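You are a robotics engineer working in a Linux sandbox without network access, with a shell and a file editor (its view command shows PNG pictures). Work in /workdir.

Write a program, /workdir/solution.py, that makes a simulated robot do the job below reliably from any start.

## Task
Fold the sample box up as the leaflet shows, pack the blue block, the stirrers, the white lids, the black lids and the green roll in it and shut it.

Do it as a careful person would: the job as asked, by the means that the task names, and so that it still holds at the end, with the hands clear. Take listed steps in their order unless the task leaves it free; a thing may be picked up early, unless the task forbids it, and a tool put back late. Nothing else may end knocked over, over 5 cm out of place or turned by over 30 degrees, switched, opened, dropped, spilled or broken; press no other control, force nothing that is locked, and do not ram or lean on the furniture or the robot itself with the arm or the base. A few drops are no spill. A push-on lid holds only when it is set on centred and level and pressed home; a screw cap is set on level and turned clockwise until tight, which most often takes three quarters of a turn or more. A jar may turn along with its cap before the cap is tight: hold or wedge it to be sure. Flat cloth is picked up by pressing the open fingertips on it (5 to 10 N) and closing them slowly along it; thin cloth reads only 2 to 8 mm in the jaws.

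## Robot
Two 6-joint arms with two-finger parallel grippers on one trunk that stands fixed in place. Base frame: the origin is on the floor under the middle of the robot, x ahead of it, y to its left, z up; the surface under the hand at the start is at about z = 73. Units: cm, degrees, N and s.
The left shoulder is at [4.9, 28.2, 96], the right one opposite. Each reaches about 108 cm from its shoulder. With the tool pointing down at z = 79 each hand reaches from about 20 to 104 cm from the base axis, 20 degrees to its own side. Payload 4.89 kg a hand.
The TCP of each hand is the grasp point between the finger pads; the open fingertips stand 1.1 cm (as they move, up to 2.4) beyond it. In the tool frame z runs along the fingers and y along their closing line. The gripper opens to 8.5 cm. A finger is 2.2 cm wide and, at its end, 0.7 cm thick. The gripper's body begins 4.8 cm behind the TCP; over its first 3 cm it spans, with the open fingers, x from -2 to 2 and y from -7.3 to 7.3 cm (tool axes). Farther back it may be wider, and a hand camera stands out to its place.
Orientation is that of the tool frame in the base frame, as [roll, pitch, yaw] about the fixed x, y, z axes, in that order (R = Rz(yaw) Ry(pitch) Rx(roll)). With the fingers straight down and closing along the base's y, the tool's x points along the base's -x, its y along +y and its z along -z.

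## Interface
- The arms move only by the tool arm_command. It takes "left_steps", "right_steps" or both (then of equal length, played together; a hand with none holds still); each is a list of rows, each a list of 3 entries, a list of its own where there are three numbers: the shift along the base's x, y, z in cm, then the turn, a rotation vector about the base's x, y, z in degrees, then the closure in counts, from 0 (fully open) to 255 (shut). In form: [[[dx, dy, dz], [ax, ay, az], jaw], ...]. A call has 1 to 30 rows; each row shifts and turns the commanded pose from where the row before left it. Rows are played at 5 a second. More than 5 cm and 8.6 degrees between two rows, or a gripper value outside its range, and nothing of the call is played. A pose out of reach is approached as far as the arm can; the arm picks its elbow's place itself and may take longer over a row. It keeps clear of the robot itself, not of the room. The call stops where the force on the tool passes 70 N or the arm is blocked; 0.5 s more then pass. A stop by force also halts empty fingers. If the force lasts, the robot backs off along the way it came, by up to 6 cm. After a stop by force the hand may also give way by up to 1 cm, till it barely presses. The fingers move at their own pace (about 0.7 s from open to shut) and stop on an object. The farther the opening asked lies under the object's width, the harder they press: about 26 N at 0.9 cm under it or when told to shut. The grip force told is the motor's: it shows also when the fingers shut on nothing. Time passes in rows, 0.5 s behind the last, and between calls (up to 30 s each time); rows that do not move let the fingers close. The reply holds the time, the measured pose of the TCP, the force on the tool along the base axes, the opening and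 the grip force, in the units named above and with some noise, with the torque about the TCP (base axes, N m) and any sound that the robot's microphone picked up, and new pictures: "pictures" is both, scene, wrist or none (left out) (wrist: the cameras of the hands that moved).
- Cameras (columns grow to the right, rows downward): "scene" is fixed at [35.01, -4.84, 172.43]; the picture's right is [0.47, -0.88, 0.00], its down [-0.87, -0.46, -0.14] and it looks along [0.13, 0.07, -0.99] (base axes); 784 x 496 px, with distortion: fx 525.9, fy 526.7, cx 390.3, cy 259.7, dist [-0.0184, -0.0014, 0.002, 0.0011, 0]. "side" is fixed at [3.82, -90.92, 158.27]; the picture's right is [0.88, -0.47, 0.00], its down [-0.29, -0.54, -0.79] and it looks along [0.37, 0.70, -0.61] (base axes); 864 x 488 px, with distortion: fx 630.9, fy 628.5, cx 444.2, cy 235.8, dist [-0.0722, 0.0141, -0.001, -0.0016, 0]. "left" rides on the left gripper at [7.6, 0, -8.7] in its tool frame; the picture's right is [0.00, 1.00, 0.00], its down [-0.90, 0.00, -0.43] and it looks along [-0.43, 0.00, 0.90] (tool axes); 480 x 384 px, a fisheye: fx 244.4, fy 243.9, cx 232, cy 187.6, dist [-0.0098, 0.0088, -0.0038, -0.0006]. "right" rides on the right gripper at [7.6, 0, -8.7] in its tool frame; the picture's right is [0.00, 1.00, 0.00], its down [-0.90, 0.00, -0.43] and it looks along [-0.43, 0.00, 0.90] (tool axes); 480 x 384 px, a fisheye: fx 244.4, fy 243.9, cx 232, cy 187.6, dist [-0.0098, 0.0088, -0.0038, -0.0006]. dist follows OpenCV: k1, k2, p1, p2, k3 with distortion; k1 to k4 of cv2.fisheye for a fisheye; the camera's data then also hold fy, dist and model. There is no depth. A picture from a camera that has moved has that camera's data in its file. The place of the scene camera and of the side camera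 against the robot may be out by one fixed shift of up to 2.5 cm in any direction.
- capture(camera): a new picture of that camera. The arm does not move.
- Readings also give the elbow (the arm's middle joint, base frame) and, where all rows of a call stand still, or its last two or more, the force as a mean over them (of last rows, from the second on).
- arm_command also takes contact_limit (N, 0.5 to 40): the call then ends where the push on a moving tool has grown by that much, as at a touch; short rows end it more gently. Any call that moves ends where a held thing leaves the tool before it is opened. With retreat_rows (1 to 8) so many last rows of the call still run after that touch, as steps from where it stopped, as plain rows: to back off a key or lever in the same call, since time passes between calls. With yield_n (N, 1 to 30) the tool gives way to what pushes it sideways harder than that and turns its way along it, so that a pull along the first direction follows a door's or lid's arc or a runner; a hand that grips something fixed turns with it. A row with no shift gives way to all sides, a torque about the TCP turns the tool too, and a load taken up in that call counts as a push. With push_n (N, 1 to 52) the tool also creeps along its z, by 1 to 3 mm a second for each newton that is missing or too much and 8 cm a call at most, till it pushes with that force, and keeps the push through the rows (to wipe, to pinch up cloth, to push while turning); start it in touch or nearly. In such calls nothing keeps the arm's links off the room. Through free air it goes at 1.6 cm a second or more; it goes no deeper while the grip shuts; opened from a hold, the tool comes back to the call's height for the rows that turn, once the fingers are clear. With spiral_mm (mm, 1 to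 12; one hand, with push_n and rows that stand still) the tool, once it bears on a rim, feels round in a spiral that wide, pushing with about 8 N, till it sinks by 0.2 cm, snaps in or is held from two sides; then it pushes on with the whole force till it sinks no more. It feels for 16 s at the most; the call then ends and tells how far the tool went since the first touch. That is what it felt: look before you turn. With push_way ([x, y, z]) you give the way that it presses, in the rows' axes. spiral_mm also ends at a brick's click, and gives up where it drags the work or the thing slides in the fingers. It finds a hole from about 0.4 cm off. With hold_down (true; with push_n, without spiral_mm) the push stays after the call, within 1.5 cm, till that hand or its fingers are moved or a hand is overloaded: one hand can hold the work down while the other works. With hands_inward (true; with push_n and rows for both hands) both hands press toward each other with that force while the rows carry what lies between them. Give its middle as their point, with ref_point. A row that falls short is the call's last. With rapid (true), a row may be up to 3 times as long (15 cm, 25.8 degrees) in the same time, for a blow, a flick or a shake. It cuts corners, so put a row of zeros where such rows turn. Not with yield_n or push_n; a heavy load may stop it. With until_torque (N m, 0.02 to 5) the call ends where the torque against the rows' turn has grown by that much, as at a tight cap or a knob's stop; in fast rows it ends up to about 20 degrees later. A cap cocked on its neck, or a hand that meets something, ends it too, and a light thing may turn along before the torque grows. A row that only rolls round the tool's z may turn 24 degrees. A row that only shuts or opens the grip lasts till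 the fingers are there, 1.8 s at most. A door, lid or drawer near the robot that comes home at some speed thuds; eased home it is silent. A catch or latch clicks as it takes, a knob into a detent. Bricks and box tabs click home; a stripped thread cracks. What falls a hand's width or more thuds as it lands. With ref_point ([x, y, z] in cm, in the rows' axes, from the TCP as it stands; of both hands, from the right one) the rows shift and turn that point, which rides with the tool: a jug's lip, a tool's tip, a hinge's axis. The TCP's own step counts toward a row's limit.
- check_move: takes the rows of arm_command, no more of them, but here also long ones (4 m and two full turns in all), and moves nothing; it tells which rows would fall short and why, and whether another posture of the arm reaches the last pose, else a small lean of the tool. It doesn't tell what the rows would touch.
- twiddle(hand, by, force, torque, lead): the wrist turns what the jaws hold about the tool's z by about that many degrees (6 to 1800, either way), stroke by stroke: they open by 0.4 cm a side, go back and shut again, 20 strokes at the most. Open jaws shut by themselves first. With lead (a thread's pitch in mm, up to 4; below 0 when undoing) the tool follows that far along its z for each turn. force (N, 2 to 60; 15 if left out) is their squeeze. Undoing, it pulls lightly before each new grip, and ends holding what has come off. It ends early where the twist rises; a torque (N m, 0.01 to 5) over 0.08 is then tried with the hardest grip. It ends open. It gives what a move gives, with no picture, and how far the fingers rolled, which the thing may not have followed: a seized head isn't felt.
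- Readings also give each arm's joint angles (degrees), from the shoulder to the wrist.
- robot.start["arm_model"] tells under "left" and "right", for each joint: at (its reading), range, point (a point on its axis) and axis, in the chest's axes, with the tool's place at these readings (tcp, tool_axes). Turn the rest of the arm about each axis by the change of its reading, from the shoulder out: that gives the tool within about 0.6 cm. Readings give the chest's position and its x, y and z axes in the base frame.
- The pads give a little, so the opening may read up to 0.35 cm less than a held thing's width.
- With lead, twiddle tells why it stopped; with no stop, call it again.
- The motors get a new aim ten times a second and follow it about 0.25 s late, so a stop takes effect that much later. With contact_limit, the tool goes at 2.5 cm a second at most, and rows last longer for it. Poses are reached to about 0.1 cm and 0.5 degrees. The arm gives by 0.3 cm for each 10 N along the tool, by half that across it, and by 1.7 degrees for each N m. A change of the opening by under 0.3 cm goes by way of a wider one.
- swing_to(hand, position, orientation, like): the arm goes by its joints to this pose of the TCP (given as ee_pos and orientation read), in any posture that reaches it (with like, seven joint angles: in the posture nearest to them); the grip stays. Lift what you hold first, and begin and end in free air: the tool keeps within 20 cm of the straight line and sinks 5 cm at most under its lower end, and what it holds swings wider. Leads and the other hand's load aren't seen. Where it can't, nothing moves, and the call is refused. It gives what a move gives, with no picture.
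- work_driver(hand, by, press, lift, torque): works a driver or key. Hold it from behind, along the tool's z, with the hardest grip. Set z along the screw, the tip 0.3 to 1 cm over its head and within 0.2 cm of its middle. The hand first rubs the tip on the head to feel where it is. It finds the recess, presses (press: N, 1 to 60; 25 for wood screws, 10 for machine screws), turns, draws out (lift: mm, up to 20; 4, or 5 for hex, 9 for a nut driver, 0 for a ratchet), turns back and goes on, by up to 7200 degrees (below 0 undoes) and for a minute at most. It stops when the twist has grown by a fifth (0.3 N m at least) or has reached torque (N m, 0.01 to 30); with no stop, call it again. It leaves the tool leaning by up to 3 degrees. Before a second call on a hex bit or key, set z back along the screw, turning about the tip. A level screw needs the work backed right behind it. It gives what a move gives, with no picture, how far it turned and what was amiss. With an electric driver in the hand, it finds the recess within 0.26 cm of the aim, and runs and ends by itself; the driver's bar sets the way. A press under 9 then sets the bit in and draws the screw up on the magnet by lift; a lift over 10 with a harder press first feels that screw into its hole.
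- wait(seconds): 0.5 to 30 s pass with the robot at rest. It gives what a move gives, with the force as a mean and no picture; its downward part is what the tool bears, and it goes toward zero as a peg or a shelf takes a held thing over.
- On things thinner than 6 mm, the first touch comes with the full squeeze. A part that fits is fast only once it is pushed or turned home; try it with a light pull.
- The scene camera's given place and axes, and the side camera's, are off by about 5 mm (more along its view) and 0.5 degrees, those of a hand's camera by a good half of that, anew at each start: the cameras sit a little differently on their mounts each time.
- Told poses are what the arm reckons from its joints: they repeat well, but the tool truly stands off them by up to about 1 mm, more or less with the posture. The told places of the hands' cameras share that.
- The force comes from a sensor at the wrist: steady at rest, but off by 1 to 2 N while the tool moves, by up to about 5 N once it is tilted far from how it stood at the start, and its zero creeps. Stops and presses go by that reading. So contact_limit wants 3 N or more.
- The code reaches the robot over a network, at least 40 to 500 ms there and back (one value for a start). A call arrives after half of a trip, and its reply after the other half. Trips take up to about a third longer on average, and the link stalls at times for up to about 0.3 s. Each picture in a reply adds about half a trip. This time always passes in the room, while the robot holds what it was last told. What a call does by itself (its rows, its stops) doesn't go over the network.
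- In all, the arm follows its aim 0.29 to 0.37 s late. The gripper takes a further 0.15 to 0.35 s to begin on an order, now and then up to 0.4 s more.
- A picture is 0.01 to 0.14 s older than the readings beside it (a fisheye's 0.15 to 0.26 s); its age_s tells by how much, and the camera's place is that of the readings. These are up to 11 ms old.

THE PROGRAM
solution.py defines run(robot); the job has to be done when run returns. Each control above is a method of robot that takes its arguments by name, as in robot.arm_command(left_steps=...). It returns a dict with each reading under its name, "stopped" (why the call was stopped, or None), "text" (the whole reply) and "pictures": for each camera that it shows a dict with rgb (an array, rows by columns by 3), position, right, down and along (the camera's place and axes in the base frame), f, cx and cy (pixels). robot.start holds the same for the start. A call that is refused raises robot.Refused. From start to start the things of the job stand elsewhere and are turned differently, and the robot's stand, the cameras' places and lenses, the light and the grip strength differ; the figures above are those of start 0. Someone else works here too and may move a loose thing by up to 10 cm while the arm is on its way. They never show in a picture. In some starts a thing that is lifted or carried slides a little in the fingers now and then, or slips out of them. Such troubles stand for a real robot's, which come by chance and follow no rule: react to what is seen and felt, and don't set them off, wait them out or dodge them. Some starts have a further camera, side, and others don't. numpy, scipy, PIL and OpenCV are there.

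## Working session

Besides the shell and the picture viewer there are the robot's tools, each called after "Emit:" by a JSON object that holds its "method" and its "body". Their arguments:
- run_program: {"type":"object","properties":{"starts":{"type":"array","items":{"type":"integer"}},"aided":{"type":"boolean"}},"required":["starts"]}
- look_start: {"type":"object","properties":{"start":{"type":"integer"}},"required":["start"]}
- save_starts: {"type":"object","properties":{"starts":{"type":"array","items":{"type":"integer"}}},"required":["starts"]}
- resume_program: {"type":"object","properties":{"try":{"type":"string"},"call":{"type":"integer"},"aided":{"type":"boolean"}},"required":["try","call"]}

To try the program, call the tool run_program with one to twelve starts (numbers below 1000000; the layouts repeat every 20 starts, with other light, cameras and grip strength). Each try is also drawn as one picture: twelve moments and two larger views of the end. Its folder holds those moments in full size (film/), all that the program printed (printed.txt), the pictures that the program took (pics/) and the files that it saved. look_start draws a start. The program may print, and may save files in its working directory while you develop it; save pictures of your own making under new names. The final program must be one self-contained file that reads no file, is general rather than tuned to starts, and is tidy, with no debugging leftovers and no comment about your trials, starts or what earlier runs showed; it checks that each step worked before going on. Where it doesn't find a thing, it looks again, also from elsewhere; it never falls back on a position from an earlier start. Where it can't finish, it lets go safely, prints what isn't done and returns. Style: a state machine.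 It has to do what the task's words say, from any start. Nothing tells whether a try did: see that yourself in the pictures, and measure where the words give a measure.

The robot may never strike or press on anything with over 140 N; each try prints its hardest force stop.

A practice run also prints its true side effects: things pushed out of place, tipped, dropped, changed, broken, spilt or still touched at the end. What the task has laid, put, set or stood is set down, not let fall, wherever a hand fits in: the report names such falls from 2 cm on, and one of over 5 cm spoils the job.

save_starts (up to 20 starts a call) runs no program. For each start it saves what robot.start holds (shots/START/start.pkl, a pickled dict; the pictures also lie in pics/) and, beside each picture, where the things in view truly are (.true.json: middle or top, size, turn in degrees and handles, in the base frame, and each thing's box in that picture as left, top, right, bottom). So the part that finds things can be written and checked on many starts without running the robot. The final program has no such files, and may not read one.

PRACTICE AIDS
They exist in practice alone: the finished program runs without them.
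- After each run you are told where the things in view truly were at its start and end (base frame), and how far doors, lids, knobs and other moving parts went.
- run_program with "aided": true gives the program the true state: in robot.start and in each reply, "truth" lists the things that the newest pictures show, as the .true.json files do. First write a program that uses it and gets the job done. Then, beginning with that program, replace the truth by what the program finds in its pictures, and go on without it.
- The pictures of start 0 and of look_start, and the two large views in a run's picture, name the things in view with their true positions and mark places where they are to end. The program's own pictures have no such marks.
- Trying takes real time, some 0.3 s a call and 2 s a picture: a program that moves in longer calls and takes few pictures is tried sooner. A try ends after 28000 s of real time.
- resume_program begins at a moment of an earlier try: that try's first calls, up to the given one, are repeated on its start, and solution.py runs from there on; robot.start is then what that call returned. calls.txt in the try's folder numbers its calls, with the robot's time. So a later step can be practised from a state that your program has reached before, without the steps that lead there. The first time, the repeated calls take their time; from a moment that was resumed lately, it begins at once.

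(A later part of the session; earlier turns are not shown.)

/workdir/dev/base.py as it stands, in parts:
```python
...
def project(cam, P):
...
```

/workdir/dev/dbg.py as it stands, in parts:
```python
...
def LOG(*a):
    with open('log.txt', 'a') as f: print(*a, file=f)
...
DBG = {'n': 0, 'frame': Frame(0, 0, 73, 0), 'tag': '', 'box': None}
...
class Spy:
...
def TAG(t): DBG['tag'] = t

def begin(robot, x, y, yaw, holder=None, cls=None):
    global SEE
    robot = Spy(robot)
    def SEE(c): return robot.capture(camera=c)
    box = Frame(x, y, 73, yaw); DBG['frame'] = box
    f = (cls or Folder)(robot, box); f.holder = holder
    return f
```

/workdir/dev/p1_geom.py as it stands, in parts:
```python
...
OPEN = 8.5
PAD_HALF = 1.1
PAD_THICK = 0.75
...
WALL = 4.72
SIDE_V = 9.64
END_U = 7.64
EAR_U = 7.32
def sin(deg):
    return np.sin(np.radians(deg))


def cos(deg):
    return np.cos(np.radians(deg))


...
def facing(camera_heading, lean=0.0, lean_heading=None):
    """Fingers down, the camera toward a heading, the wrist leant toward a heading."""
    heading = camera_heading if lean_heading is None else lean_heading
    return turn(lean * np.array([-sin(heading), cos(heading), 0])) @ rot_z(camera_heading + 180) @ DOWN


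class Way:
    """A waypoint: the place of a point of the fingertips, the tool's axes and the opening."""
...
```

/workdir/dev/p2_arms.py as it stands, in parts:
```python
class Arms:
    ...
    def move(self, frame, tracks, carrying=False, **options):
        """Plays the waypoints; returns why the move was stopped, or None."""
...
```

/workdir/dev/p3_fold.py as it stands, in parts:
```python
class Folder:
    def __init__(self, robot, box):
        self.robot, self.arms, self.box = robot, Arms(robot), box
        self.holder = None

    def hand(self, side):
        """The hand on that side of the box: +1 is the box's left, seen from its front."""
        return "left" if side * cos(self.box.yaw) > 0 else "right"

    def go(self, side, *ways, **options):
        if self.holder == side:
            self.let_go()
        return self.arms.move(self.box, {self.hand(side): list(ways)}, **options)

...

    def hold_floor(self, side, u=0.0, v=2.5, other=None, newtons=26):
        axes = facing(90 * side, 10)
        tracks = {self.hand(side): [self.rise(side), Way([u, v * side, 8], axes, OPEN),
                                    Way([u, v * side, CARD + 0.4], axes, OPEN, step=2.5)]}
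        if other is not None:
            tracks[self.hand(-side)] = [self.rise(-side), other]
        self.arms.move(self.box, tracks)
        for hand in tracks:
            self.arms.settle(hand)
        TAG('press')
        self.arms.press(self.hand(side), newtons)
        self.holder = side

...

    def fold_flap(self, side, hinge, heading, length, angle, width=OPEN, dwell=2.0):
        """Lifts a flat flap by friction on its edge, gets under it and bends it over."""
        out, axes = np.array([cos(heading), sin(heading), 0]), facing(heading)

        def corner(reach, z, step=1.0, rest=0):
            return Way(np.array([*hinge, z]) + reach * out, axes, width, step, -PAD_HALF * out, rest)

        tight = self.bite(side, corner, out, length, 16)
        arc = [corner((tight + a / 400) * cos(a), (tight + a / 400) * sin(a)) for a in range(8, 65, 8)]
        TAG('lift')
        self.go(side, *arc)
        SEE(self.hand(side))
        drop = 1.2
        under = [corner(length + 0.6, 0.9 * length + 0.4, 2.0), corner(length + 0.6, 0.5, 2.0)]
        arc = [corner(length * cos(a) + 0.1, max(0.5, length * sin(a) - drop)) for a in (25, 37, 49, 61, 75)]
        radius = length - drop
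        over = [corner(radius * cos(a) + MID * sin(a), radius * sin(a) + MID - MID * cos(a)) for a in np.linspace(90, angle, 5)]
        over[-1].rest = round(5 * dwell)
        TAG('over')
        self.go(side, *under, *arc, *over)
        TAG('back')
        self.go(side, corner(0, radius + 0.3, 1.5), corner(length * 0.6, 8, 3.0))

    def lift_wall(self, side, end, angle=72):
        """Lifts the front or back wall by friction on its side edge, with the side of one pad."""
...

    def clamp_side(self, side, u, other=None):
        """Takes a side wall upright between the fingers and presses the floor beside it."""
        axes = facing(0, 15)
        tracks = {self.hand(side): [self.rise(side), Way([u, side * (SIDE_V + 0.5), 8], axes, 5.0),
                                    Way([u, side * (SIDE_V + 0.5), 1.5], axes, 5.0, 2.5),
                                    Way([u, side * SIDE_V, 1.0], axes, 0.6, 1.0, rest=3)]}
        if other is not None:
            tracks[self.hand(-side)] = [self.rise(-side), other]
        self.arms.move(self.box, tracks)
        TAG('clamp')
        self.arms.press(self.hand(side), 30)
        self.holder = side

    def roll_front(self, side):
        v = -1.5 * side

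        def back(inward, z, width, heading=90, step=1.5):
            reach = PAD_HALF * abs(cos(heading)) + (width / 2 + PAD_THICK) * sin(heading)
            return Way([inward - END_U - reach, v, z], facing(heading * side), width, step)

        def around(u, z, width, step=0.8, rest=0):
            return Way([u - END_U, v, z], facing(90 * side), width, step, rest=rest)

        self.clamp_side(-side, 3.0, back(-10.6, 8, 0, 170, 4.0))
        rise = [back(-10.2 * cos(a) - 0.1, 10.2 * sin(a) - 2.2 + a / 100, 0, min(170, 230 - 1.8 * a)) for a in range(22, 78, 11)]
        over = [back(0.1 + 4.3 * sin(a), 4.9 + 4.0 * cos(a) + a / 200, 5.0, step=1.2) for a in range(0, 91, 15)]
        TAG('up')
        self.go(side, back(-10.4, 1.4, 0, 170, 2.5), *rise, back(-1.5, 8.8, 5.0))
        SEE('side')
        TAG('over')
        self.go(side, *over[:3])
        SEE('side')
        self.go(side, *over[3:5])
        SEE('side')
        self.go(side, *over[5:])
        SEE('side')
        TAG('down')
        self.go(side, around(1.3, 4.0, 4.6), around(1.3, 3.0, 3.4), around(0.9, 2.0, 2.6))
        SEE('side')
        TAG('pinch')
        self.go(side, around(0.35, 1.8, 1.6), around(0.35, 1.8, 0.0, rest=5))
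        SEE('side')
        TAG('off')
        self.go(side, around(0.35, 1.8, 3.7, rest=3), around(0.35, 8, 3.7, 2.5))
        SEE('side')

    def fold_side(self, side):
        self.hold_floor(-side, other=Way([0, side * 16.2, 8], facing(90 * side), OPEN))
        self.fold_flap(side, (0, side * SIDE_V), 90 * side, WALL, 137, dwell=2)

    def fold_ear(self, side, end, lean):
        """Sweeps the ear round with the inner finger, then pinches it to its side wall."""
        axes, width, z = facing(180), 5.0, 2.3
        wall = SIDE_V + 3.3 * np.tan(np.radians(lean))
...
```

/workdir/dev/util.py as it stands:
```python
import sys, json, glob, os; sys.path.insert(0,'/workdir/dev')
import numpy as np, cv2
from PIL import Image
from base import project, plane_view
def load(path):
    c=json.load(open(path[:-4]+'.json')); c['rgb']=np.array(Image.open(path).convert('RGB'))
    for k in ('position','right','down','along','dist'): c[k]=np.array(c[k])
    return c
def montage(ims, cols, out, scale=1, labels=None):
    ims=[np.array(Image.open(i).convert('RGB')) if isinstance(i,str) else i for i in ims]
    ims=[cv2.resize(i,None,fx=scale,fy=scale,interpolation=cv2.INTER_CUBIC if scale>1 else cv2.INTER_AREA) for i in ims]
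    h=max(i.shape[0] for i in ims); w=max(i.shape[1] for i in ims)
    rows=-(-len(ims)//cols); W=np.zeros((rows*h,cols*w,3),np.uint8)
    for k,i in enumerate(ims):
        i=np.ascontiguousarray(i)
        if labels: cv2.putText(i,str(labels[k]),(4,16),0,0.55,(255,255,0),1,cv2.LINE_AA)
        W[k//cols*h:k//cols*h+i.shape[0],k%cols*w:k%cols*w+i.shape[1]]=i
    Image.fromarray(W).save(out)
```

```bash
cd /workdir; for r in 004 005 006 007; do echo == $r; cat runs/${r}_start4/log.txt runs/${r}_start4/printed.txt 2>/dev/null | grep -E "RS=|LS=" | cut -c1-200 | head -24; done; python3 - <<'E'
import sys; sys.path.insert(0,'dev')
from util import *
fs=sorted(glob.glob('runs/017_start4/pics/*side.png'))
ims=[]
for f in fs[2:8]:
    c=load(f); p=project(c,[36,0,78]).astype(int); ims.append(c['rgb'][max(0,p[1]-60):p[1]+70,p[0]-80:p[0]+80])
montage(ims,3,'pics/m.png',3,[f[-12:] for f in fs[2:]])
E
```

```text
== 004
[7]   SEE  right box[42.5, 1.2, 73.1] yaw1.0 tilt0 RS=7 LS=0 RBE=0 RFE=-0 BW=0 FW=0 LBE=0 LFE=0 WT=-0
[10]   SEE  right box[42.5, 1.2, 73.1] yaw1.0 tilt0 RS=24 LS=0 RBE=0 RFE=-0 BW=0 FW=0 LBE=0 LFE=0 WT=-0
[13]   SEE  right box[42.5, 1.2, 73.1] yaw1.0 tilt0 RS=55 LS=0 RBE=0 RFE=-0 BW=0 FW=0 LBE=0 LFE=0 WT=-0
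[15]   SEE  right box[42.5, 1.2, 73.1] yaw1.0 tilt0 RS=86 LS=0 RBE=0 RFE=-0 BW=0 FW=0 LBE=0 LFE=0 WT=-0
[17]   SEE  right box[42.5, 1.2, 73.1] yaw1.0 tilt0 RS=39 LS=0 RFE=-0 RBE=0 BW=0 FW=0 LBE=0 LFE=0 WT=-0
[19]   SEE  right box[42.5, 1.2, 73.1] yaw1.0 tilt0 RS=122 LS=0 RFE=-0 RBE=0 BW=0 FW=0 LBE=0 LFE=0 WT=-0
[21]   SEE  right box[42.5, 1.2, 73.1] yaw1.0 tilt0 RS=63 LS=0 BW=0 FW=0 RFE=-0 RBE=0 LBE=0 LFE=0 WT=-0
[23]   SEE  right box[42.6, 1.3, 73.1] yaw1.0 tilt0 RS=138 LS=0 RBE=-8 RFE=-8 BW=0 FW=0 LBE=0 LFE=0 WT=-0
[25]   SEE  right box[42.6, 1.3, 73.1] yaw1.0 tilt0 RS=72 LS=0 BW=0 FW=0 RFE=-0 RBE=-0 LBE=0 LFE=0 WT=-0
[27]   SEE  right box[42.6, 1.2, 73.1] yaw1.0 tilt0 RS=72 LS=0 BW=0 FW=0 RFE=-0 RBE=-0 LBE=0 LFE=0 WT=-0
== 005
[2]   SEE  right box[42.6, 1.2, 73.1] yaw1.0 tilt0 RS=135 LS=0 RBE=-2 RFE=-2 BW=0 FW=0 LBE=0 LFE=0 WT=-0
[4]   SEE  right box[42.6, 1.2, 73.1] yaw1.0 tilt0 RS=75 LS=0 RBE=-1 RFE=-1 BW=0 FW=0 LBE=0 LFE=0 WT=-0
[6]   SEE  right box[42.6, 1.2, 73.1] yaw1.0 tilt0 RS=136 LS=0 RBE=-2 RFE=-2 BW=0 FW=0 LBE=0 LFE=0 WT=-0
[9]   SEE  right box[42.6, 1.2, 73.1] yaw1.0 tilt0 RS=80 LS=0 RBE=-1 RFE=-1 BW=0 FW=0 LBE=0 LFE=0 WT=-0
[11]   SEE  right box[42.6, 1.3, 73.1] yaw1.0 tilt0 RS=157 LS=0 RBE=-62 RFE=-62 BW=0 FW=0 LBE=0 LFE=0 WT=-0
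[13]   SEE  right box[42.6, 1.3, 73.1] yaw1.0 tilt0 RS=86 LS=0 RBE=-34 RFE=-34 BW=0 FW=0 LBE=0 LFE=0 WT=-0
[15]   SEE  right box[42.6, 1.3, 73.1] yaw1.0 tilt0 RS=162 LS=0 RBE=-79 RFE=-79 BW=0 FW=0 LBE=0 LFE=0 WT=-0
[17]   SEE  right box[42.6, 1.3, 73.1] yaw1.0 tilt0 RS=91 LS=0 RBE=-39 RFE=-39 BW=0 FW=0 LBE=0 LFE=0 WT=-0
[20]   SEE  right box[42.7, 0.6, 73.3] yaw1.0 tilt1 RS=72 LS=1 RBE=-34 RFE=-31 FW=0 BW=0 LBE=0 LFE=0 WT=-0
[22]   SEE  right box[42.7, 0.6, 73.1] yaw1.0 tilt0 RS=81 LS=1 FW=0 BW=0 RFE=-31 RBE=-33 LBE=0 LFE=0 WT=-0
[24]   SEE  right box[42.7, 0.3, 73.1] yaw1.0 tilt0 RS=16 LS=1 RFE=-1 RBE=-1 LBE=0 BW=0 FW=0 LFE=0 WT=-0
[26]   SEE  right box[42.7, 0.3, 73.1] yaw1.0 tilt0 LS=1 RS=47 LBE=0 BW=0 FW=0 LFE=0 RBE=-5 RFE=-4 WT=-0
[29]   SEE  right box[40.8, 0.4, 73.1] yaw2.0 tilt0 LS=1 RS=50 RBE=-5 FW=0 LFE=0 LBE=0 BW=0 WT=-0 RFE=-5
[31]   SEE  right box[40.7, 0.6, 73.1] yaw3.0 tilt0 LS=1 RS=51 FW=0 RBE=-6 LFE=0 BW=0 LBE=0 WT=-0 RFE=-5
[33]   SEE  left box[40.6, 0.6, 73.2] yaw3.0 tilt0 LS=1 RS=52 FW=0 LFE=0 RBE=-6 BW=0 LBE=0 WT=-0 RFE=-6
[35]   SEE  left box[40.6, 0.6, 73.2] yaw3.0 tilt0 LS=1 RS=52 FW=0 LFE=0 BW=0 LBE=0 WT=-0 RBE=-6 RFE=-6
[37]   SEE  left box[40.6, 0.6, 73.2] yaw3.0 tilt0 LS=1 RS=52 FW=0 LFE=0 BW=0 LBE=0 WT=-0 RBE=-6 RFE=-6
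== 006
[17]  SEE left box[42.6, 0.9, 73.1] yaw1.0 tilt0 LS=65
[19]  SEE left box[42.6, 1.0, 73.1] yaw1.0 tilt0 LS=30
[21]  SEE left box[42.6, 1.0, 73.1] yaw1.0 tilt0 LS=137 LFE=-4 LBE=-4
[24]  SEE left box[42.6, 1.0, 73.1] yaw1.0 tilt0 LS=79
[26]  SEE left box[42.6, 1.0, 73.1] yaw1.0 tilt0 LS=79 LFE=145
[28]  SEE left box[42.6, 1.0, 73.1] yaw1.0 tilt0 LS=84 LFE=168
[30]  SEE left box[42.6, 1.0, 73.1] yaw1.0 tilt0 LS=74 LFE=91
[34]  SEE right box[42.6, 1.0, 73.1] yaw1.0 tilt0 LS=74 LFE=91
[36]  SEE right box[42.6, 1.0, 73.1] yaw1.0 tilt0 LS=74 LFE=91
[38]  SEE right box[42.6, 1.0, 73.1] yaw1.0 tilt0 LS=74 LFE=91
[39]  SEE side box[42.6, 1.0, 73.1] yaw1.0 tilt0 LS=74 LFE=91
== 007
[2]  SEE right box[42.5, 1.2, 73.1] yaw1.0 tilt0 RS=5
[4]  SEE right box[42.5, 1.2, 73.1] yaw1.0 tilt0 RS=15
```

View /workdir/pics/m.png

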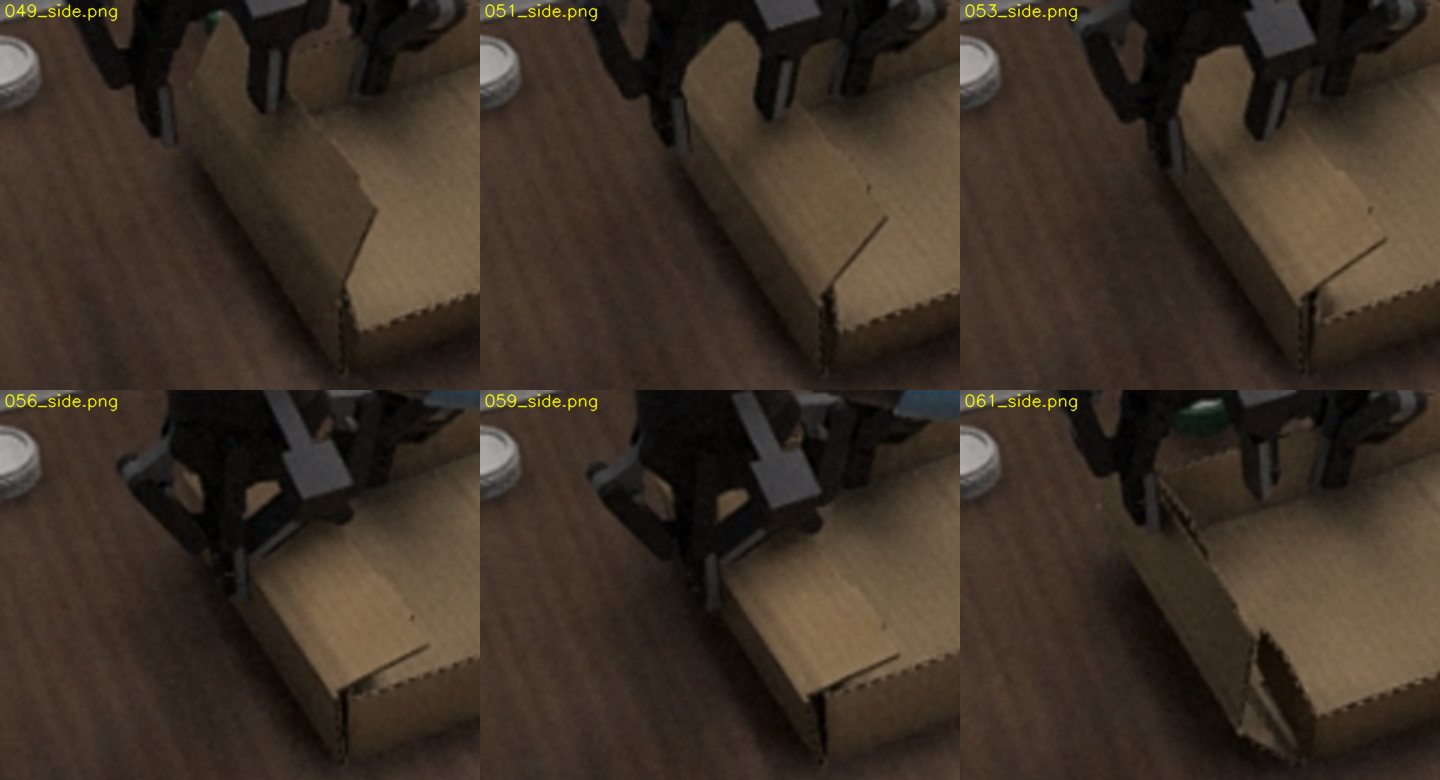

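```bash
cd /workdir; python3 - <<'E'
s=open('dev/p3_fold.py').read()
a=s.index('    def clamp_side')
new='''    def roll_front(self, side):
        def back(inward, z, width, heading=90, step=1.5):
            reach = PAD_HALF * abs(cos(heading)) + (width / 2 + PAD_THICK) * sin(heading)
            return Way([inward - END_U - reach, 0, z], facing(heading * side), width, step)

        def around(u, z, width, step=0.8, rest=0):
            return Way([u - END_U, 0, z], facing(90 * side), width, step, rest=rest)

        self.hold_floor(-side, u=3.5, v=0, axes=facing(0, 15), other=back(-10.6, 8, 0, 170, 4.0), newtons=30)
        rise = [back(-10.2 * cos(a) - 0.1, 10.2 * sin(a) - 2.2 + a / 100, 0, min(170, 230 - 1.8 * a)) for a in range(22, 78, 11)]
        over = [back(0.1 + 4.3 * sin(a), 4.9 + 4.0 * cos(a) + a / 200, OPEN, step=1.2) for a in range(0, 91, 15)]
        TAG('up')
        self.go(side, back(-10.4, 1.4, 0, 170, 2.5), *rise, back(-2.0, 8.8, OPEN))
        SEE('side')
        TAG('over')
        self.go(side, *over[:3])
        SEE('side')
        self.go(side, *over[3:])
        SEE('side')
        TAG('down')
        self.go(side, back(4.3, 3.6, OPEN, step=0.7))
        SEE('side')
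        self.go(side, back(4.3, 3.2, 6.5, step=0.6), back(4.2, 2.8, 3.8, step=0.6))
        SEE('side')
        self.go(side, around(0.9, 2.0, 2.6))
        SEE('side')
        TAG('pinch')
        self.go(side, around(0.35, 1.8, 1.6), around(0.35, 1.8, 0.0, rest=5))
        SEE('side')
        TAG('off')
        self.go(side, around(0.35, 1.8, 3.7, rest=3), around(0.35, 8, 3.7, 2.5))
        SEE('side')

    def fold_side(self, side):
        self.hold_floor(-side, other=Way([0, side * 16.2, 8], facing(90 * side), OPEN))
        self.fold_flap(side, (0, side * SIDE_V), 90 * side, WALL, 168, dwell=1)

    def fold_ear(self, side, end):
        """Sweeps the ear round with the inner finger, then pinches it to its side wall."""
        axes, width, z = facing(180), 5.0, 2.5

        def inner(along, inward, z, step=1.4):
            point = [end * (EAR_U + along), side * (SIDE_V - inward), z]
            return Way(point, axes, width, step, [0, -side * (width + PAD_THICK) / 2, 0])

        arc = [inner(3.9 * cos(a), 3.9 * sin(a), z) for a in range(-60, 121, 20)]
        pinch = [end * (EAR_U - 3.0), side * (SIDE_V - 0.8), z]
        TAG('sweep')
        self.go(side, self.rise(side), inner(1.8, -4.2, 8, 4.0), inner(1.8, -4.2, z, 2.5), *arc, Way(pinch, axes, width, 1.0),
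                Way(pinch, axes, 2.2, rest=5))
        SEE(self.hand(side))
        TAG('off')
        self.go(side, Way(pinch, axes, width, rest=4), *arc[:-4:-1], inner(0.7, 3.9, 8, 2.5))
        SEE(self.hand(side))
'''
s=s[:a]+new
s=s.replace("def hold_floor(self, side, u=0.0, v=2.5, other=None, newtons=26):\n        axes = facing(90 * side, 10)","def hold_floor(self, side, u=0.0, v=2.5, other=None, newtons=26, axes=None):\n        axes = facing(90 * side, 10) if axes is None else axes")
s=s.replace("np.linspace(90, angle, 5)","np.linspace(90, angle, 7)")
s=s.replace("        TAG('back')\n","        SEE(self.hand(side))\n        TAG('back')\n")
s=s.replace("self.go(side, corner(0, radius + 0.3, 1.5), corner(length * 0.6, 8, 3.0))","self.go(side, corner(-0.7 * radius, 0.7 * radius + 0.3, 1.5), corner(0, radius + 0.3, 1.5), corner(length * 0.6, 8, 3.0))\n        SEE(self.hand(side))")
open('dev/p3_fold.py','w').write(s)
E
cat > dev/e4.py <<'E'
def run(robot):
    f=begin(robot,42.5,1.15,0.8)
    f.fold_side(-1); f.fold_side(1)
    f.fold_ear(1,-1)
    f.hold_floor(1,u=1,v=2.5,other=Way([-9,-16,8],facing(180),5))
    f.fold_ear(-1,-1)
    f.box.origin[0]+=0.2
    f.lift_wall(-1,-1)
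    f.roll_front(-1)
E
./B e4
```

```text
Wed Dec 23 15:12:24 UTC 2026
```

Emit:
{"method": "run_program", "body": {"starts": [4], "aided": true}}

```text
start 4: the program ran to its end; ended at 102 s after 53 calls; force stops 0; side effects: sample box is still touched; picture: runs/018_start4/film.png
truly, at the start (base frame, cm): sample box middle [42.5, 1.1, 73.1], turned -89.0 degrees; blue block middle [62.1, 22.0, 73.8], turned 149.0 degrees; sample box inside top [42.7, 1.1, 73.3], turned -89.0 degrees; stirrers middle [27.8, -20.6, 73.8], turned 146.0 degrees; white lids middle [26.8, 22.0, 73.8], turned -41.0 degrees; black lids middle [47.7, -26.2, 73.8], turned 142.0 degrees; green roll middle [42.0, 21.1, 73.8], turned -106.0 degrees; sample box right lid wing middle [62.5, -9.6, 73.1], turned to 0.0 degrees (shut 90.0, open 0.0); sample box right back ear middle [52.6, -10.7, 73.1], turned to 0.0 degrees (shut 90.0, open 0.0); leaflet middle [68.6, -51.5, 86.3], turned -90.0 degrees; folded blue t-shirt middle [43.1, 45.8, 75.9], turned -89.0 degrees; leaflet middle [83.7, -2.2, 86.3], turned -90.0 degrees; folded red t-shirt middle [43.8, 46.1, 73.9], turned -91.0 degrees; sample box right side middle [42.7, -10.9, 73.1], turned to 0.0 degrees (shut 90.0, open 0.0); brass thumb nut middle [42.7, -45.7, 79.9], turned -90.0 degrees; sample box lid middle [62.0, 1.4, 73.1], turned to 0.0 degrees (shut 90.0, open 0.0)
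truly, at the end (base frame, cm): sample box middle [42.8, 1.3, 73.1], turned -90.0 degrees; blue block middle [62.1, 22.0, 73.8], turned 149.0 degrees; sample box inside top [43.0, 1.3, 73.3], turned -90.0 degrees; stirrers middle [27.8, -20.6, 73.8], turned 146.0 degrees; white lids middle [26.8, 22.0, 73.8], turned -41.0 degrees; black lids middle [47.7, -26.2, 73.8], turned 142.0 degrees; green roll middle [42.0, 21.1, 73.8], turned -106.0 degrees; sample box inner wall middle [34.1, 1.4, 78.9], turned to 36.4 degrees (shut 90.0, open 0.0); sample box back wall middle [52.9, 1.3, 73.1], turned to 0.1 degrees (shut 90.0, open 0.0); sample box wall top middle [32.2, 1.4, 77.1], turned to 54.4 degrees (shut 90.0, open 0.0); sample box front wall middle [33.7, 1.4, 75.0], turned to 49.9 degrees (shut 90.0, open 0.0); sample box right front ear middle [35.2, -5.8, 75.9], turned to 85.1 degrees (shut 90.0, open 0.0); sample box right side middle [42.8, -8.7, 75.5], turned to 81.7 degrees (shut 90.0, open 0.0); sample box left front ear middle [35.3, 8.4, 75.8], turned to 84.9 degrees (shut 90.0, open 0.0); sample box left side middle [42.9, 11.2, 75.5], turned to 83.4 degrees (shut 90.0, open 0.0); sample box right back ear middle [52.4, -10.1, 75.3], turned to -31.7 degrees (shut 90.0, open 0.0)
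truly, parts that move: sample box right lid wing turns from 90 (shut) to 0 (open) degrees: 0 at the start, 0 to 0 on the way, 0 at the end; sample box right back ear turns from 90 (shut) to 0 (open) degrees: 0 at the start, -69.3 to 0 on the way, -31.7 at the end; sample box right side turns from 90 (shut) to 0 (open) degrees: 0 at the start, 0 to 158.3 on the way, 81.7 at the end; sample box lid turns from 90 (shut) to 0 (open) degrees: 0 at the start, 0 to 0 on the way, 0 at the end; sample box left side turns from 90 (shut) to 0 (open) degrees: 0 at the start, 0 to 159.8 on the way, 83.4 at the end; sample box front wall turns from 90 (shut) to 0 (open) degrees: -0 at the start, -0 to 92.3 on the way, 49.9 at the end; sample box back wall turns from 90 (shut) to 0 (open) degrees: -0 at the start, -0 to 0.2 on the way, 0.1 at the end; sample box wall top turns from 90 (shut) to 0 (open) degrees: -0 at the start, -0 to 97.3 on the way, 54.4 at the end
```

```bash
cd /workdir; ./L
```

```text
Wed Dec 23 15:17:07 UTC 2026
/workdir/runs/018_start4
[1]  t=4.0 | L -0.02,2.47,0.70 F0,0,1 w8.53 | R -0.05,-16.19,8.06 F0,0,-0 w8.53 
[2] press t=5.6 | L 0.01,2.44,0.38 F-5,-0,26 w8.55 
[3] edge t=8.2 | l 26N | R -0.07,-15.34,0.00 F-0,-14,1 w8.53 
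[4] lift t=10.5 | l 26N | R -0.08,-12.82,4.19 F-1,-9,8 w8.55 
[5]  SEE right box[42.5, 1.3, 73.1] yaw1.0 tilt0 RS=63
[6] over t=16.2 | l 25N | R -0.09,-7.31,1.54 F-1,-4,12 w8.55 
[7]  SEE right box[42.6, 1.3, 73.1] yaw1.0 tilt0 RS=158 RFE=-69 RBE=-69
[8] back t=18.3 | l 26N | R -0.15,-13.55,8.04 F-1,0,1 w8.53 
[9]  SEE right box[42.6, 1.3, 73.1] yaw1.0 tilt0 RS=81 RFE=-32 RBE=-32
[10]  t=21.4 | L -0.13,16.11,7.94 F0,-0,0 w8.53 | R -0.08,-2.48,0.82 F-0,0,-0 w8.53 
[11] press t=23.0 | R -0.04,-2.49,0.39 F-6,-2,25 w8.55 
[12] edge t=25.6 | L -0.02,15.46,-0.04 F0,20,4 w8.53 | r 26N 
[13] lift t=28.0 | L -0.03,12.78,4.26 F1,8,7 w8.55 | r 26N 
[14]  SEE left box[42.6, 1.2, 73.1] yaw1.0 tilt0 RS=81 LS=66 RFE=-32 RBE=-32
[15] over t=33.7 | L -0.09,7.50,1.40 F-3,12,12 w8.55 | r 26N 
[16]  SEE left box[42.6, 1.2, 73.1] yaw1.0 tilt0 RS=81 LS=160 RFE=-32 LFE=-74 RBE=-32 LBE=-74
[17] back t=35.8 | L -0.08,13.49,7.97 F0,-0,-0 w8.53 | r 25N 
[18]  SEE left box[42.6, 1.2, 73.1] yaw1.0 tilt0 RS=81 LS=83 RFE=-32 LFE=-35 RBE=-32 LBE=-35
[19] sweep t=42.7 | L -4.44,8.76,2.48 F1,0,-0 w2.24 | r 25N 
[20]  t=44.3 | L -4.48,8.76,2.49 F0,1,-0 w2.21 | r 25N 
[21]  SEE left box[42.6, 1.2, 73.1] yaw1.0 tilt0 RS=81 LS=90 RFE=-32 LFE=154 RBE=-32 LBE=-35
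[22] off t=47.4 | L -8.18,8.53,7.98 F0,-0,-0 w4.97 | r 26N 
[23]  SEE left box[42.6, 1.2, 73.1] yaw1.0 tilt0 RS=81 LS=81 RFE=-32 LFE=85 RBE=-32
[24]  t=52.1 | L 0.82,2.39,0.72 F0,0,0 w8.53 | R -9.15,-16.01,7.73 F-0,1,-0 w4.99 
[25] press t=53.6 | L 0.85,2.40,0.37 F-4,3,26 w8.55 
[26] sweep t=59.7 | l 25N | R -4.34,-8.80,2.57 F-0,0,-0 w2.13 
[27]  SEE right box[42.6, 1.2, 73.1] yaw1.0 tilt0 RS=86 LS=81 RFE=152 LFE=85 RBE=-32 LBE=-35
[28] off t=62.8 | l 26N | R -8.07,-8.60,8.08 F-1,0,-0 w4.99 
[29]  SEE right box[42.6, 1.2, 73.1] yaw1.0 tilt0 RS=80 LS=81 RFE=85 LFE=85 LBE=-35
[30]  t=67.5 | L -1.08,1.41,0.69 F1,0,0 w8.53 | R -13.06,-11.60,8.05 F-1,0,0 w1.48 
[31] press t=69.2 | L -1.08,1.40,0.34 F-9,2,47 w8.61 
[32] edge t=72.0 | l 50N | R -13.23,-10.54,0.06 F-1,-22,5 w1.51 
[33] lift t=75.2 | l 50N | R -10.42,-10.41,3.85 F-3,-20,-4 w1.51 
[34]  SEE side box[42.7, 1.4, 73.1] yaw0.0 tilt0 RS=81 LS=81 RFE=85 LFE=85 LBE=-35 FW=58
[35]  t=77.0 | l 50N | R -10.20,-14.69,6.13 F-1,0,-1 w1.48 
[36]  t=81.5 | L 3.30,-0.13,0.58 F0,0,0 w8.53 | R -19.57,0.01,8.08 F-0,-0,0 w0.00 
[37] press t=83.1 | L 3.31,-0.13,0.45 F-8,6,30 w8.55 
[38] up t=88.1 | l 29N | R -14.84,0.02,8.93 F-2,1,-0 w8.48 
[39]  SEE side box[42.8, 1.3, 73.1] yaw0.0 tilt0 RS=81 LS=81 RFE=86 LFE=86 RBE=-32 FW=75 WT=6 IW=5
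[40] over t=89.8 | l 29N | R -10.55,-0.03,8.60 F-2,-0,1 w8.53 
[41]  SEE side box[42.8, 1.3, 73.1] yaw0.0 tilt0 RS=80 LS=81 RFE=102 LFE=104 RBE=-32 FW=92 WT=12 IW=11
[42]  t=91.5 | l 29N | R -8.24,0.04,5.76 F-0,-1,6 w8.61 
[43]  SEE side box[42.8, 1.3, 73.1] yaw0.0 tilt0 RS=81 LS=81 RFE=104 LFE=105 RBE=-32 FW=92 WT=56 IW=14
[44] down t=93.0 | l 28N | R -8.36,0.03,3.94 F0,1,5 w8.63 
[45]  SEE side box[42.8, 1.3, 73.1] yaw0.0 tilt0 RS=91 LS=91 RFE=97 LFE=96 RBE=-32 FW=90 WT=94 IW=12
[46]  t=94.9 | l 28N | R -6.17,0.08,3.02 F-1,1,3 w3.87 
[47]  SEE side box[42.8, 1.3, 73.1] yaw0.0 tilt0 RS=90 LS=90 RFE=90 LFE=90 RBE=-32 FW=88 WT=96 IW=29
[48]  t=96.9 | l 28N | R -6.61,0.04,2.33 F5,1,3 w2.65 
[49]  SEE side box[42.9, 1.3, 73.1] yaw0.0 tilt0 RS=90 LS=90 RFE=90 LFE=90 RBE=-32 FW=88 WT=97 IW=50
[50] pinch t=99.4 | l 29N | R -6.79,0.03,2.12 F11,1,3 w1.85 
[51]  SEE side box[42.8, 1.3, 73.1] yaw0.0 tilt0 RS=90 LS=90 RFE=90 LFE=90 RBE=-32 FW=89 WT=90 IW=72
[52] off t=101.7 | l 28N | R -7.47,-0.01,8.07 F-1,-0,-0 w3.69 
[53]  SEE side box[42.8, 1.3, 73.1] yaw0.0 tilt0 RS=82 LS=83 RFE=85 LFE=85 RBE=-32 FW=50 WT=54 IW=36
```

```bash
cd /workdir; python3 - <<'E'
s=open('dev/p3_fold.py').read()
a=s.index("        self.hold_floor(-side, u=3.5"); b=s.index('    def fold_side')
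new='''        if self.holder != -side or not SKIP:
            self.hold_floor(-side, u=3.5, v=0, axes=facing(0, 15), other=back(-10.6, 8, 0, 170, 4.0), newtons=30)
        rise = [back(-10.2 * cos(a) - 0.1, 10.2 * sin(a) - 2.2 + a / 100, 0, min(170, 230 - 1.8 * a)) for a in range(22, 78, 11)]
        over = [back(0.1 + 4.3 * sin(a), 4.9 + 4.0 * cos(a) + a / 200, OPEN, step=1.2) for a in range(0, 91, 15)]
        down = [back(4.3, 3.6, OPEN, step=0.7), back(4.3, 3.2, 6.5, step=0.6), back(4.2, 2.8, 3.8, step=0.6, rest=2),
                around(1.35, 1.6, 3.3), around(1.05, 0.8, 2.7, rest=1)]
        TAG('up')
        self.go(side, back(-10.4, 1.4, 0, 170, 2.5), *rise, back(-2.0, 8.8, OPEN), *over, *down)
        SEE('side')
        TAG('pinch')
        self.go(side, around(0.6, 1.1, 1.8, 0.3), around(0.35, 1.3, 0.0, 0.2, rest=3))
        SEE('side')
        self.go(side, around(0.35, 0.7, 0.0, 0.3, rest=1))
        SEE('side')
        TAG('off')
        self.go(side, around(0.35, 0.9, 3.7, rest=3), around(0.35, 8, 3.7, 2.5))
        SEE('side')

'''
s=s[:a]+new+s[b:]
s=s.replace("def back(inward, z, width, heading=90, step=1.5):","def back(inward, z, width, heading=90, step=1.5, rest=0):").replace("facing(heading * side), width, step)","facing(heading * side), width, step, rest=rest)")
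open('dev/p3_fold.py','w').write(s)
E
echo "SKIP=False" >> dev/dbg.py
cat > dev/e4.py <<'E'
def run(robot):
    global SKIP; SKIP=True
    f=begin(robot,42.8,1.3,0.3,1)
    f.roll_front(-1)
E
./B e4
```

```text
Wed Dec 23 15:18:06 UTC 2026
```

Emit:
{"method": "resume_program", "body": {"try": "018_start4", "call": 37, "aided": true}}

```text
start 4: the program ran to its end; ended at 102 s after 9 calls; force stops 0; side effects: sample box is still touched; picture: runs/019_start4/film.png
truly, at the start (base frame, cm): sample box middle [42.5, 1.1, 73.1], turned -89.0 degrees; blue block middle [62.1, 22.0, 73.8], turned 149.0 degrees; sample box inside top [42.7, 1.1, 73.3], turned -89.0 degrees; stirrers middle [27.8, -20.6, 73.8], turned 146.0 degrees; white lids middle [26.8, 22.0, 73.8], turned -41.0 degrees; black lids middle [47.7, -26.2, 73.8], turned 142.0 degrees; green roll middle [42.0, 21.1, 73.8], turned -106.0 degrees; sample box right lid wing middle [62.5, -9.6, 73.1], turned to 0.0 degrees (shut 90.0, open 0.0); sample box right back ear middle [52.6, -10.7, 73.1], turned to 0.0 degrees (shut 90.0, open 0.0); leaflet middle [68.6, -51.5, 86.3], turned -90.0 degrees; folded blue t-shirt middle [43.1, 45.8, 75.9], turned -89.0 degrees; leaflet middle [83.7, -2.2, 86.3], turned -90.0 degrees; folded red t-shirt middle [43.8, 46.1, 73.9], turned -91.0 degrees; sample box right side middle [42.7, -10.9, 73.1], turned to 0.0 degrees (shut 90.0, open 0.0); brass thumb nut middle [42.7, -45.7, 79.9], turned -90.0 degrees; sample box lid middle [62.0, 1.4, 73.1], turned to 0.0 degrees (shut 90.0, open 0.0)
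truly, at the end (base frame, cm): sample box middle [42.9, 1.3, 73.1], turned -90.0 degrees; blue block middle [62.1, 22.0, 73.8], turned 149.0 degrees; sample box inside top [43.0, 1.3, 73.3], turned -90.0 degrees; stirrers middle [27.8, -20.6, 73.8], turned 146.0 degrees; white lids middle [26.8, 22.0, 73.8], turned -41.0 degrees; black lids middle [47.7, -26.2, 73.8], turned 142.0 degrees; green roll middle [42.0, 21.1, 73.8], turned -106.0 degrees; sample box inner wall middle [34.1, 1.4, 78.9], turned to 34.3 degrees (shut 90.0, open 0.0); sample box back wall middle [52.9, 1.3, 73.1], turned to 0.2 degrees (shut 90.0, open 0.0); sample box wall top middle [32.2, 1.4, 77.1], turned to 55.7 degrees (shut 90.0, open 0.0); sample box front wall middle [33.7, 1.4, 75.0], turned to 49.4 degrees (shut 90.0, open 0.0); sample box right front ear middle [35.3, -5.8, 75.9], turned to 85.1 degrees (shut 90.0, open 0.0); sample box left front ear middle [35.3, 8.4, 75.8], turned to 84.9 degrees (shut 90.0, open 0.0); sample box right side middle [42.8, -8.7, 75.5], turned to 81.7 degrees (shut 90.0, open 0.0); sample box left side middle [42.9, 11.2, 75.5], turned to 83.4 degrees (shut 90.0, open 0.0); sample box right back ear middle [52.4, -10.1, 75.3], turned to -31.7 degrees (shut 90.0, open 0.0)
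truly, parts that move: sample box right lid wing turns from 90 (shut) to 0 (open) degrees: 0 at the start, 0 to 0 on the way, 0 at the end; sample box right back ear turns from 90 (shut) to 0 (open) degrees: 0 at the start, -69.3 to 0 on the way, -31.7 at the end; sample box right side turns from 90 (shut) to 0 (open) degrees: 0 at the start, 0 to 158.3 on the way, 81.7 at the end; sample box lid turns from 90 (shut) to 0 (open) degrees: 0 at the start, 0 to 0 on the way, 0 at the end; sample box left side turns from 90 (shut) to 0 (open) degrees: 0 at the start, 0 to 159.8 on the way, 83.4 at the end; sample box front wall turns from 90 (shut) to 0 (open) degrees: -0 at the start, -0 to 91.4 on the way, 49.4 at the end; sample box back wall turns from 90 (shut) to 0 (open) degrees: -0 at the start, -0 to 0.2 on the way, 0.2 at the end; sample box wall top turns from 90 (shut) to 0 (open) degrees: -0 at the start, -0 to 97.1 on the way, 55.7 at the end
```

```bash
cd /workdir; ./L
```

```text
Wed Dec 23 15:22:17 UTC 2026
/workdir/runs/019_start4
[1] up t=89.9 | l 29N | R -8.06,-0.08,5.11 F1,-1,8 w8.61 
[2]  t=92.1 | l 28N | R -6.45,-0.06,2.98 F-0,2,4 w3.87 right hand out of reach, approached as far as the arm can: row 7 (row 7: the arm would meet the other arm; short by 0.4 
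[3]  SEE side box[42.8, 1.3, 73.1] yaw0.0 tilt0 RS=91 LS=91 RFE=90 LFE=90 RBE=-32 FW=88 WT=97 IW=30
[4] pinch t=95.4 | l 29N | R -6.81,0.05,1.89 F6,-1,20 w2.03 
[5]  SEE side box[42.8, 1.3, 73.1] yaw0.0 tilt0 RS=91 LS=91 RFE=90 LFE=90 RBE=-32 FW=89 WT=96 IW=63
[6]  t=97.0 | l 29N | R -6.81,0.05,1.89 F3,-4,33 w2.00 
[7]  SEE side box[42.8, 1.3, 73.1] yaw0.0 tilt0 RS=91 LS=91 RFE=90 LFE=90 RBE=-32 FW=89 WT=96 IW=63
[8] off t=101.7 | l 29N | R -7.24,-0.06,7.72 F-1,0,-0 w3.69 
[9]  SEE side box[42.9, 1.3, 73.1] yaw0.0 tilt0 RS=82 LS=83 RFE=85 LFE=85 RBE=-32 FW=49 WT=56 IW=34
```

```bash
cd /workdir; python3 - <<'E'
s=open('dev/p3_fold.py').read()
s=s.replace("Way([inward - END_U - reach, 0, z]","Way([inward - END_U - reach, 2 * side, z]").replace("Way([u - END_U, 0, z]","Way([u - END_U, 2 * side, z]")
s=s.replace("self.hold_floor(-side, u=3.5, v=0, axes=facing(0, 15)","self.hold_floor(-side, u=3.5, v=1.5, axes=facing(0, 18)")
s=s.replace("""back(4.3, 3.2, 6.5, step=0.6), back(4.2, 2.8, 3.8, step=0.6, rest=2),
                around(1.35, 1.6, 3.3), around(1.05, 0.8, 2.7, rest=1)]""","""back(4.35, 3.2, 6.5, step=0.6), back(4.35, 2.8, 4.0, step=0.6, rest=1),
                back(4.35, 0.6, 4.0, step=0.8, rest=1)]""")
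s=s.replace("self.go(side, around(0.6, 1.1, 1.8, 0.3), around(0.35, 1.3, 0.0, 0.2, rest=3))","self.go(side, around(1.2, 0.7, 3.0, 0.3), around(0.8, 0.8, 2.2, 0.3), around(0.35, 1.2, 0.0, 0.2, rest=3))")
open('dev/p3_fold.py','w').write(s)
E
./B e4
```

```text
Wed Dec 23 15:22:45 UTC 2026
```

Emit:
{"method": "resume_program", "body": {"try": "018_start4", "call": 37, "aided": true}}

```text
start 4: the program ran to its end; ended at 101 s after 9 calls; force stops 0; side effects: sample box is still touched; picture: runs/020_start4/film.png
truly, at the start (base frame, cm): sample box middle [42.5, 1.1, 73.1], turned -89.0 degrees; blue block middle [62.1, 22.0, 73.8], turned 149.0 degrees; sample box inside top [42.7, 1.1, 73.3], turned -89.0 degrees; stirrers middle [27.8, -20.6, 73.8], turned 146.0 degrees; white lids middle [26.8, 22.0, 73.8], turned -41.0 degrees; black lids middle [47.7, -26.2, 73.8], turned 142.0 degrees; green roll middle [42.0, 21.1, 73.8], turned -106.0 degrees; sample box right lid wing middle [62.5, -9.6, 73.1], turned to 0.0 degrees (shut 90.0, open 0.0); sample box right back ear middle [52.6, -10.7, 73.1], turned to 0.0 degrees (shut 90.0, open 0.0); leaflet middle [68.6, -51.5, 86.3], turned -90.0 degrees; folded blue t-shirt middle [43.1, 45.8, 75.9], turned -89.0 degrees; leaflet middle [83.7, -2.2, 86.3], turned -90.0 degrees; folded red t-shirt middle [43.8, 46.1, 73.9], turned -91.0 degrees; sample box right side middle [42.7, -10.9, 73.1], turned to 0.0 degrees (shut 90.0, open 0.0); brass thumb nut middle [42.7, -45.7, 79.9], turned -90.0 degrees; sample box lid middle [62.0, 1.4, 73.1], turned to 0.0 degrees (shut 90.0, open 0.0)
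truly, at the end (base frame, cm): sample box middle [42.9, 1.3, 73.1], turned -90.0 degrees; blue block middle [62.1, 22.0, 73.8], turned 149.0 degrees; sample box inside top [43.1, 1.3, 73.3], turned -90.0 degrees; stirrers middle [27.8, -20.6, 73.8], turned 146.0 degrees; white lids middle [26.8, 22.0, 73.8], turned -41.0 degrees; black lids middle [47.7, -26.2, 73.8], turned 142.0 degrees; green roll middle [42.0, 21.1, 73.8], turned -106.0 degrees; sample box wall top middle [35.6, 1.3, 77.9], turned to 75.4 degrees (shut 90.0, open 0.0); sample box back wall middle [53.0, 1.3, 73.1], turned to 0.2 degrees (shut 90.0, open 0.0); sample box inner wall middle [36.0, 1.3, 75.7], turned to 103.5 degrees (shut 90.0, open 0.0); sample box front wall middle [35.3, 1.3, 75.5], turned to 89.6 degrees (shut 90.0, open 0.0); sample box right front ear middle [35.6, -5.4, 75.6], turned to 89.6 degrees (shut 90.0, open 0.0); sample box right side middle [42.9, -8.4, 75.5], turned to 88.5 degrees (shut 90.0, open 0.0); sample box left side middle [43.0, 11.0, 75.5], turned to 88.5 degrees (shut 90.0, open 0.0); sample box left front ear middle [35.6, 8.1, 75.6], turned to 89.6 degrees (shut 90.0, open 0.0); sample box right back ear middle [52.5, -9.8, 75.4], turned to -31.7 degrees (shut 90.0, open 0.0)
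truly, parts that move: sample box right lid wing turns from 90 (shut) to 0 (open) degrees: 0 at the start, 0 to 0 on the way, 0 at the end; sample box right back ear turns from 90 (shut) to 0 (open) degrees: 0 at the start, -31.8 to 0 on the way, -31.7 at the end; sample box right side turns from 90 (shut) to 0 (open) degrees: 0 at the start, 0 to 90 on the way, 88.5 at the end; sample box lid turns from 90 (shut) to 0 (open) degrees: 0 at the start, 0 to 0 on the way, 0 at the end; sample box back wall turns from 90 (shut) to 0 (open) degrees: 0.1 at the start, 0.1 to 1 on the way, 0.2 at the end; sample box inner wall turns from 90 (shut) to 0 (open) degrees: -0 at the start, -0 to 108.8 on the way, 103.5 at the end; sample box left side turns from 90 (shut) to 0 (open) degrees: 81.4 at the start, 81.4 to 90 on the way, 88.5 at the end; sample box wall top turns from 90 (shut) to 0 (open) degrees: 0 at the start, 0 to 96.8 on the way, 75.4 at the end
```

```bash
cd /workdir; ./L
```

```text
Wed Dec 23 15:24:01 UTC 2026
/workdir/runs/020_start4
[1] up t=89.9 | l 29N | R -8.16,-2.08,5.12 F1,2,7 w8.63 
[2]  t=93.1 | l 30N | R -5.94,-2.17,0.72 F2,0,2 w4.03 
[3]  SEE side box[42.8, 1.3, 73.1] yaw0.0 tilt0 RS=90 LS=90 RFE=90 LFE=90 RBE=-32 FW=88 WT=97 IW=41
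[4] pinch t=96.0 | l 30N | R -7.23,-2.16,0.92 F4,-2,-9 w0.91 
[5]  SEE side box[42.9, 1.3, 73.3] yaw0.0 tilt1 RS=88 LS=89 RFE=90 LFE=90 RBE=-32 FW=90 WT=71 IW=109
[6]  t=97.5 | l 28N | R -7.22,-2.19,0.71 F-1,-6,-1 w0.91 
[7]  SEE side box[42.9, 1.3, 73.1] yaw0.0 tilt0 RS=88 LS=89 RFE=90 LFE=90 RBE=-32 FW=90 WT=72 IW=108
[8] off t=100.4 | l 28N | R -7.36,-2.14,8.04 F-1,0,-0 w3.72 
[9]  SEE side box[42.9, 1.3, 73.1] yaw0.0 tilt0 RS=88 LS=88 RFE=90 LFE=90 RBE=-32 FW=90 WT=75 IW=104
```

```bash
cd /workdir; python3 - <<'E'
s=open('dev/p3_fold.py').read()
s=s.replace("""angle, width=OPEN, dwell=2.0):""","""angle, width=OPEN, dwell=2.0, camera=0):""").replace("0]), facing(heading)\n","0]), facing(heading + camera)\n")
open('dev/p3_fold.py','w').write(s)
E
cat > dev/e4.py <<'E'
def run(robot):
    f=begin(robot,42.9,1.3,0.0,1)
    A=facing(180)
    f.go(-1, Way([-7.1,-2,7],A,0), Way([-7.1,-2,5.6],A,0), Way([-7.1,-2,4.5],A,0,0.3,rest=2))
    LOG(f.arms.reading['text'])
    r=SEE('right')
    for t in r['truth']:
        if 'box' in t['name']: LOG(t['name'], t.get('centre'), t.get('now'))
    f.go(-1, Way([-7.1,-2,8],A,0))
    SEE('right')
    f.hold_floor(1,u=0,v=2.0,other=Way([9,-16,8],A,5))
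    f.fold_ear(-1,1)
    f.hold_floor(-1,u=0,v=2.0,other=Way([9,16,8],A,5))
    f.fold_ear(1,1)
    SEE('scene')
    # drag toward the robot
    f.arms.move(f.box,{'right':[Way([0,-2,0.0],f.axes(-1),OPEN), Way([-3.5,-2,0.0],f.axes(-1),OPEN,0.7)]}); f.holder=None
    r=SEE('right'); b=DBG['box']
    f.box.__init__(b['centre'][0],b['centre'][1],73,b['yaw']+90)
    for side in (1,-1):
        f.hold_floor(-side,u=20,v=2.5,other=Way([20.8,side*15,8],facing(90*side),0))
        f.fold_flap(side,(20.8,side*9.2),90*side,3.9,176,width=0,dwell=1)
    f.hold_floor(1,u=18,v=4.0,other=Way([32.5,-4.5,8],facing(-179),0))
    f.fold_flap(-1,(26.67,-4.5),0,3.95,178,width=0,dwell=1,camera=-179)
    SEE('scene')
E
./B e4
```

```text
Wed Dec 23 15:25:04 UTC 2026
```

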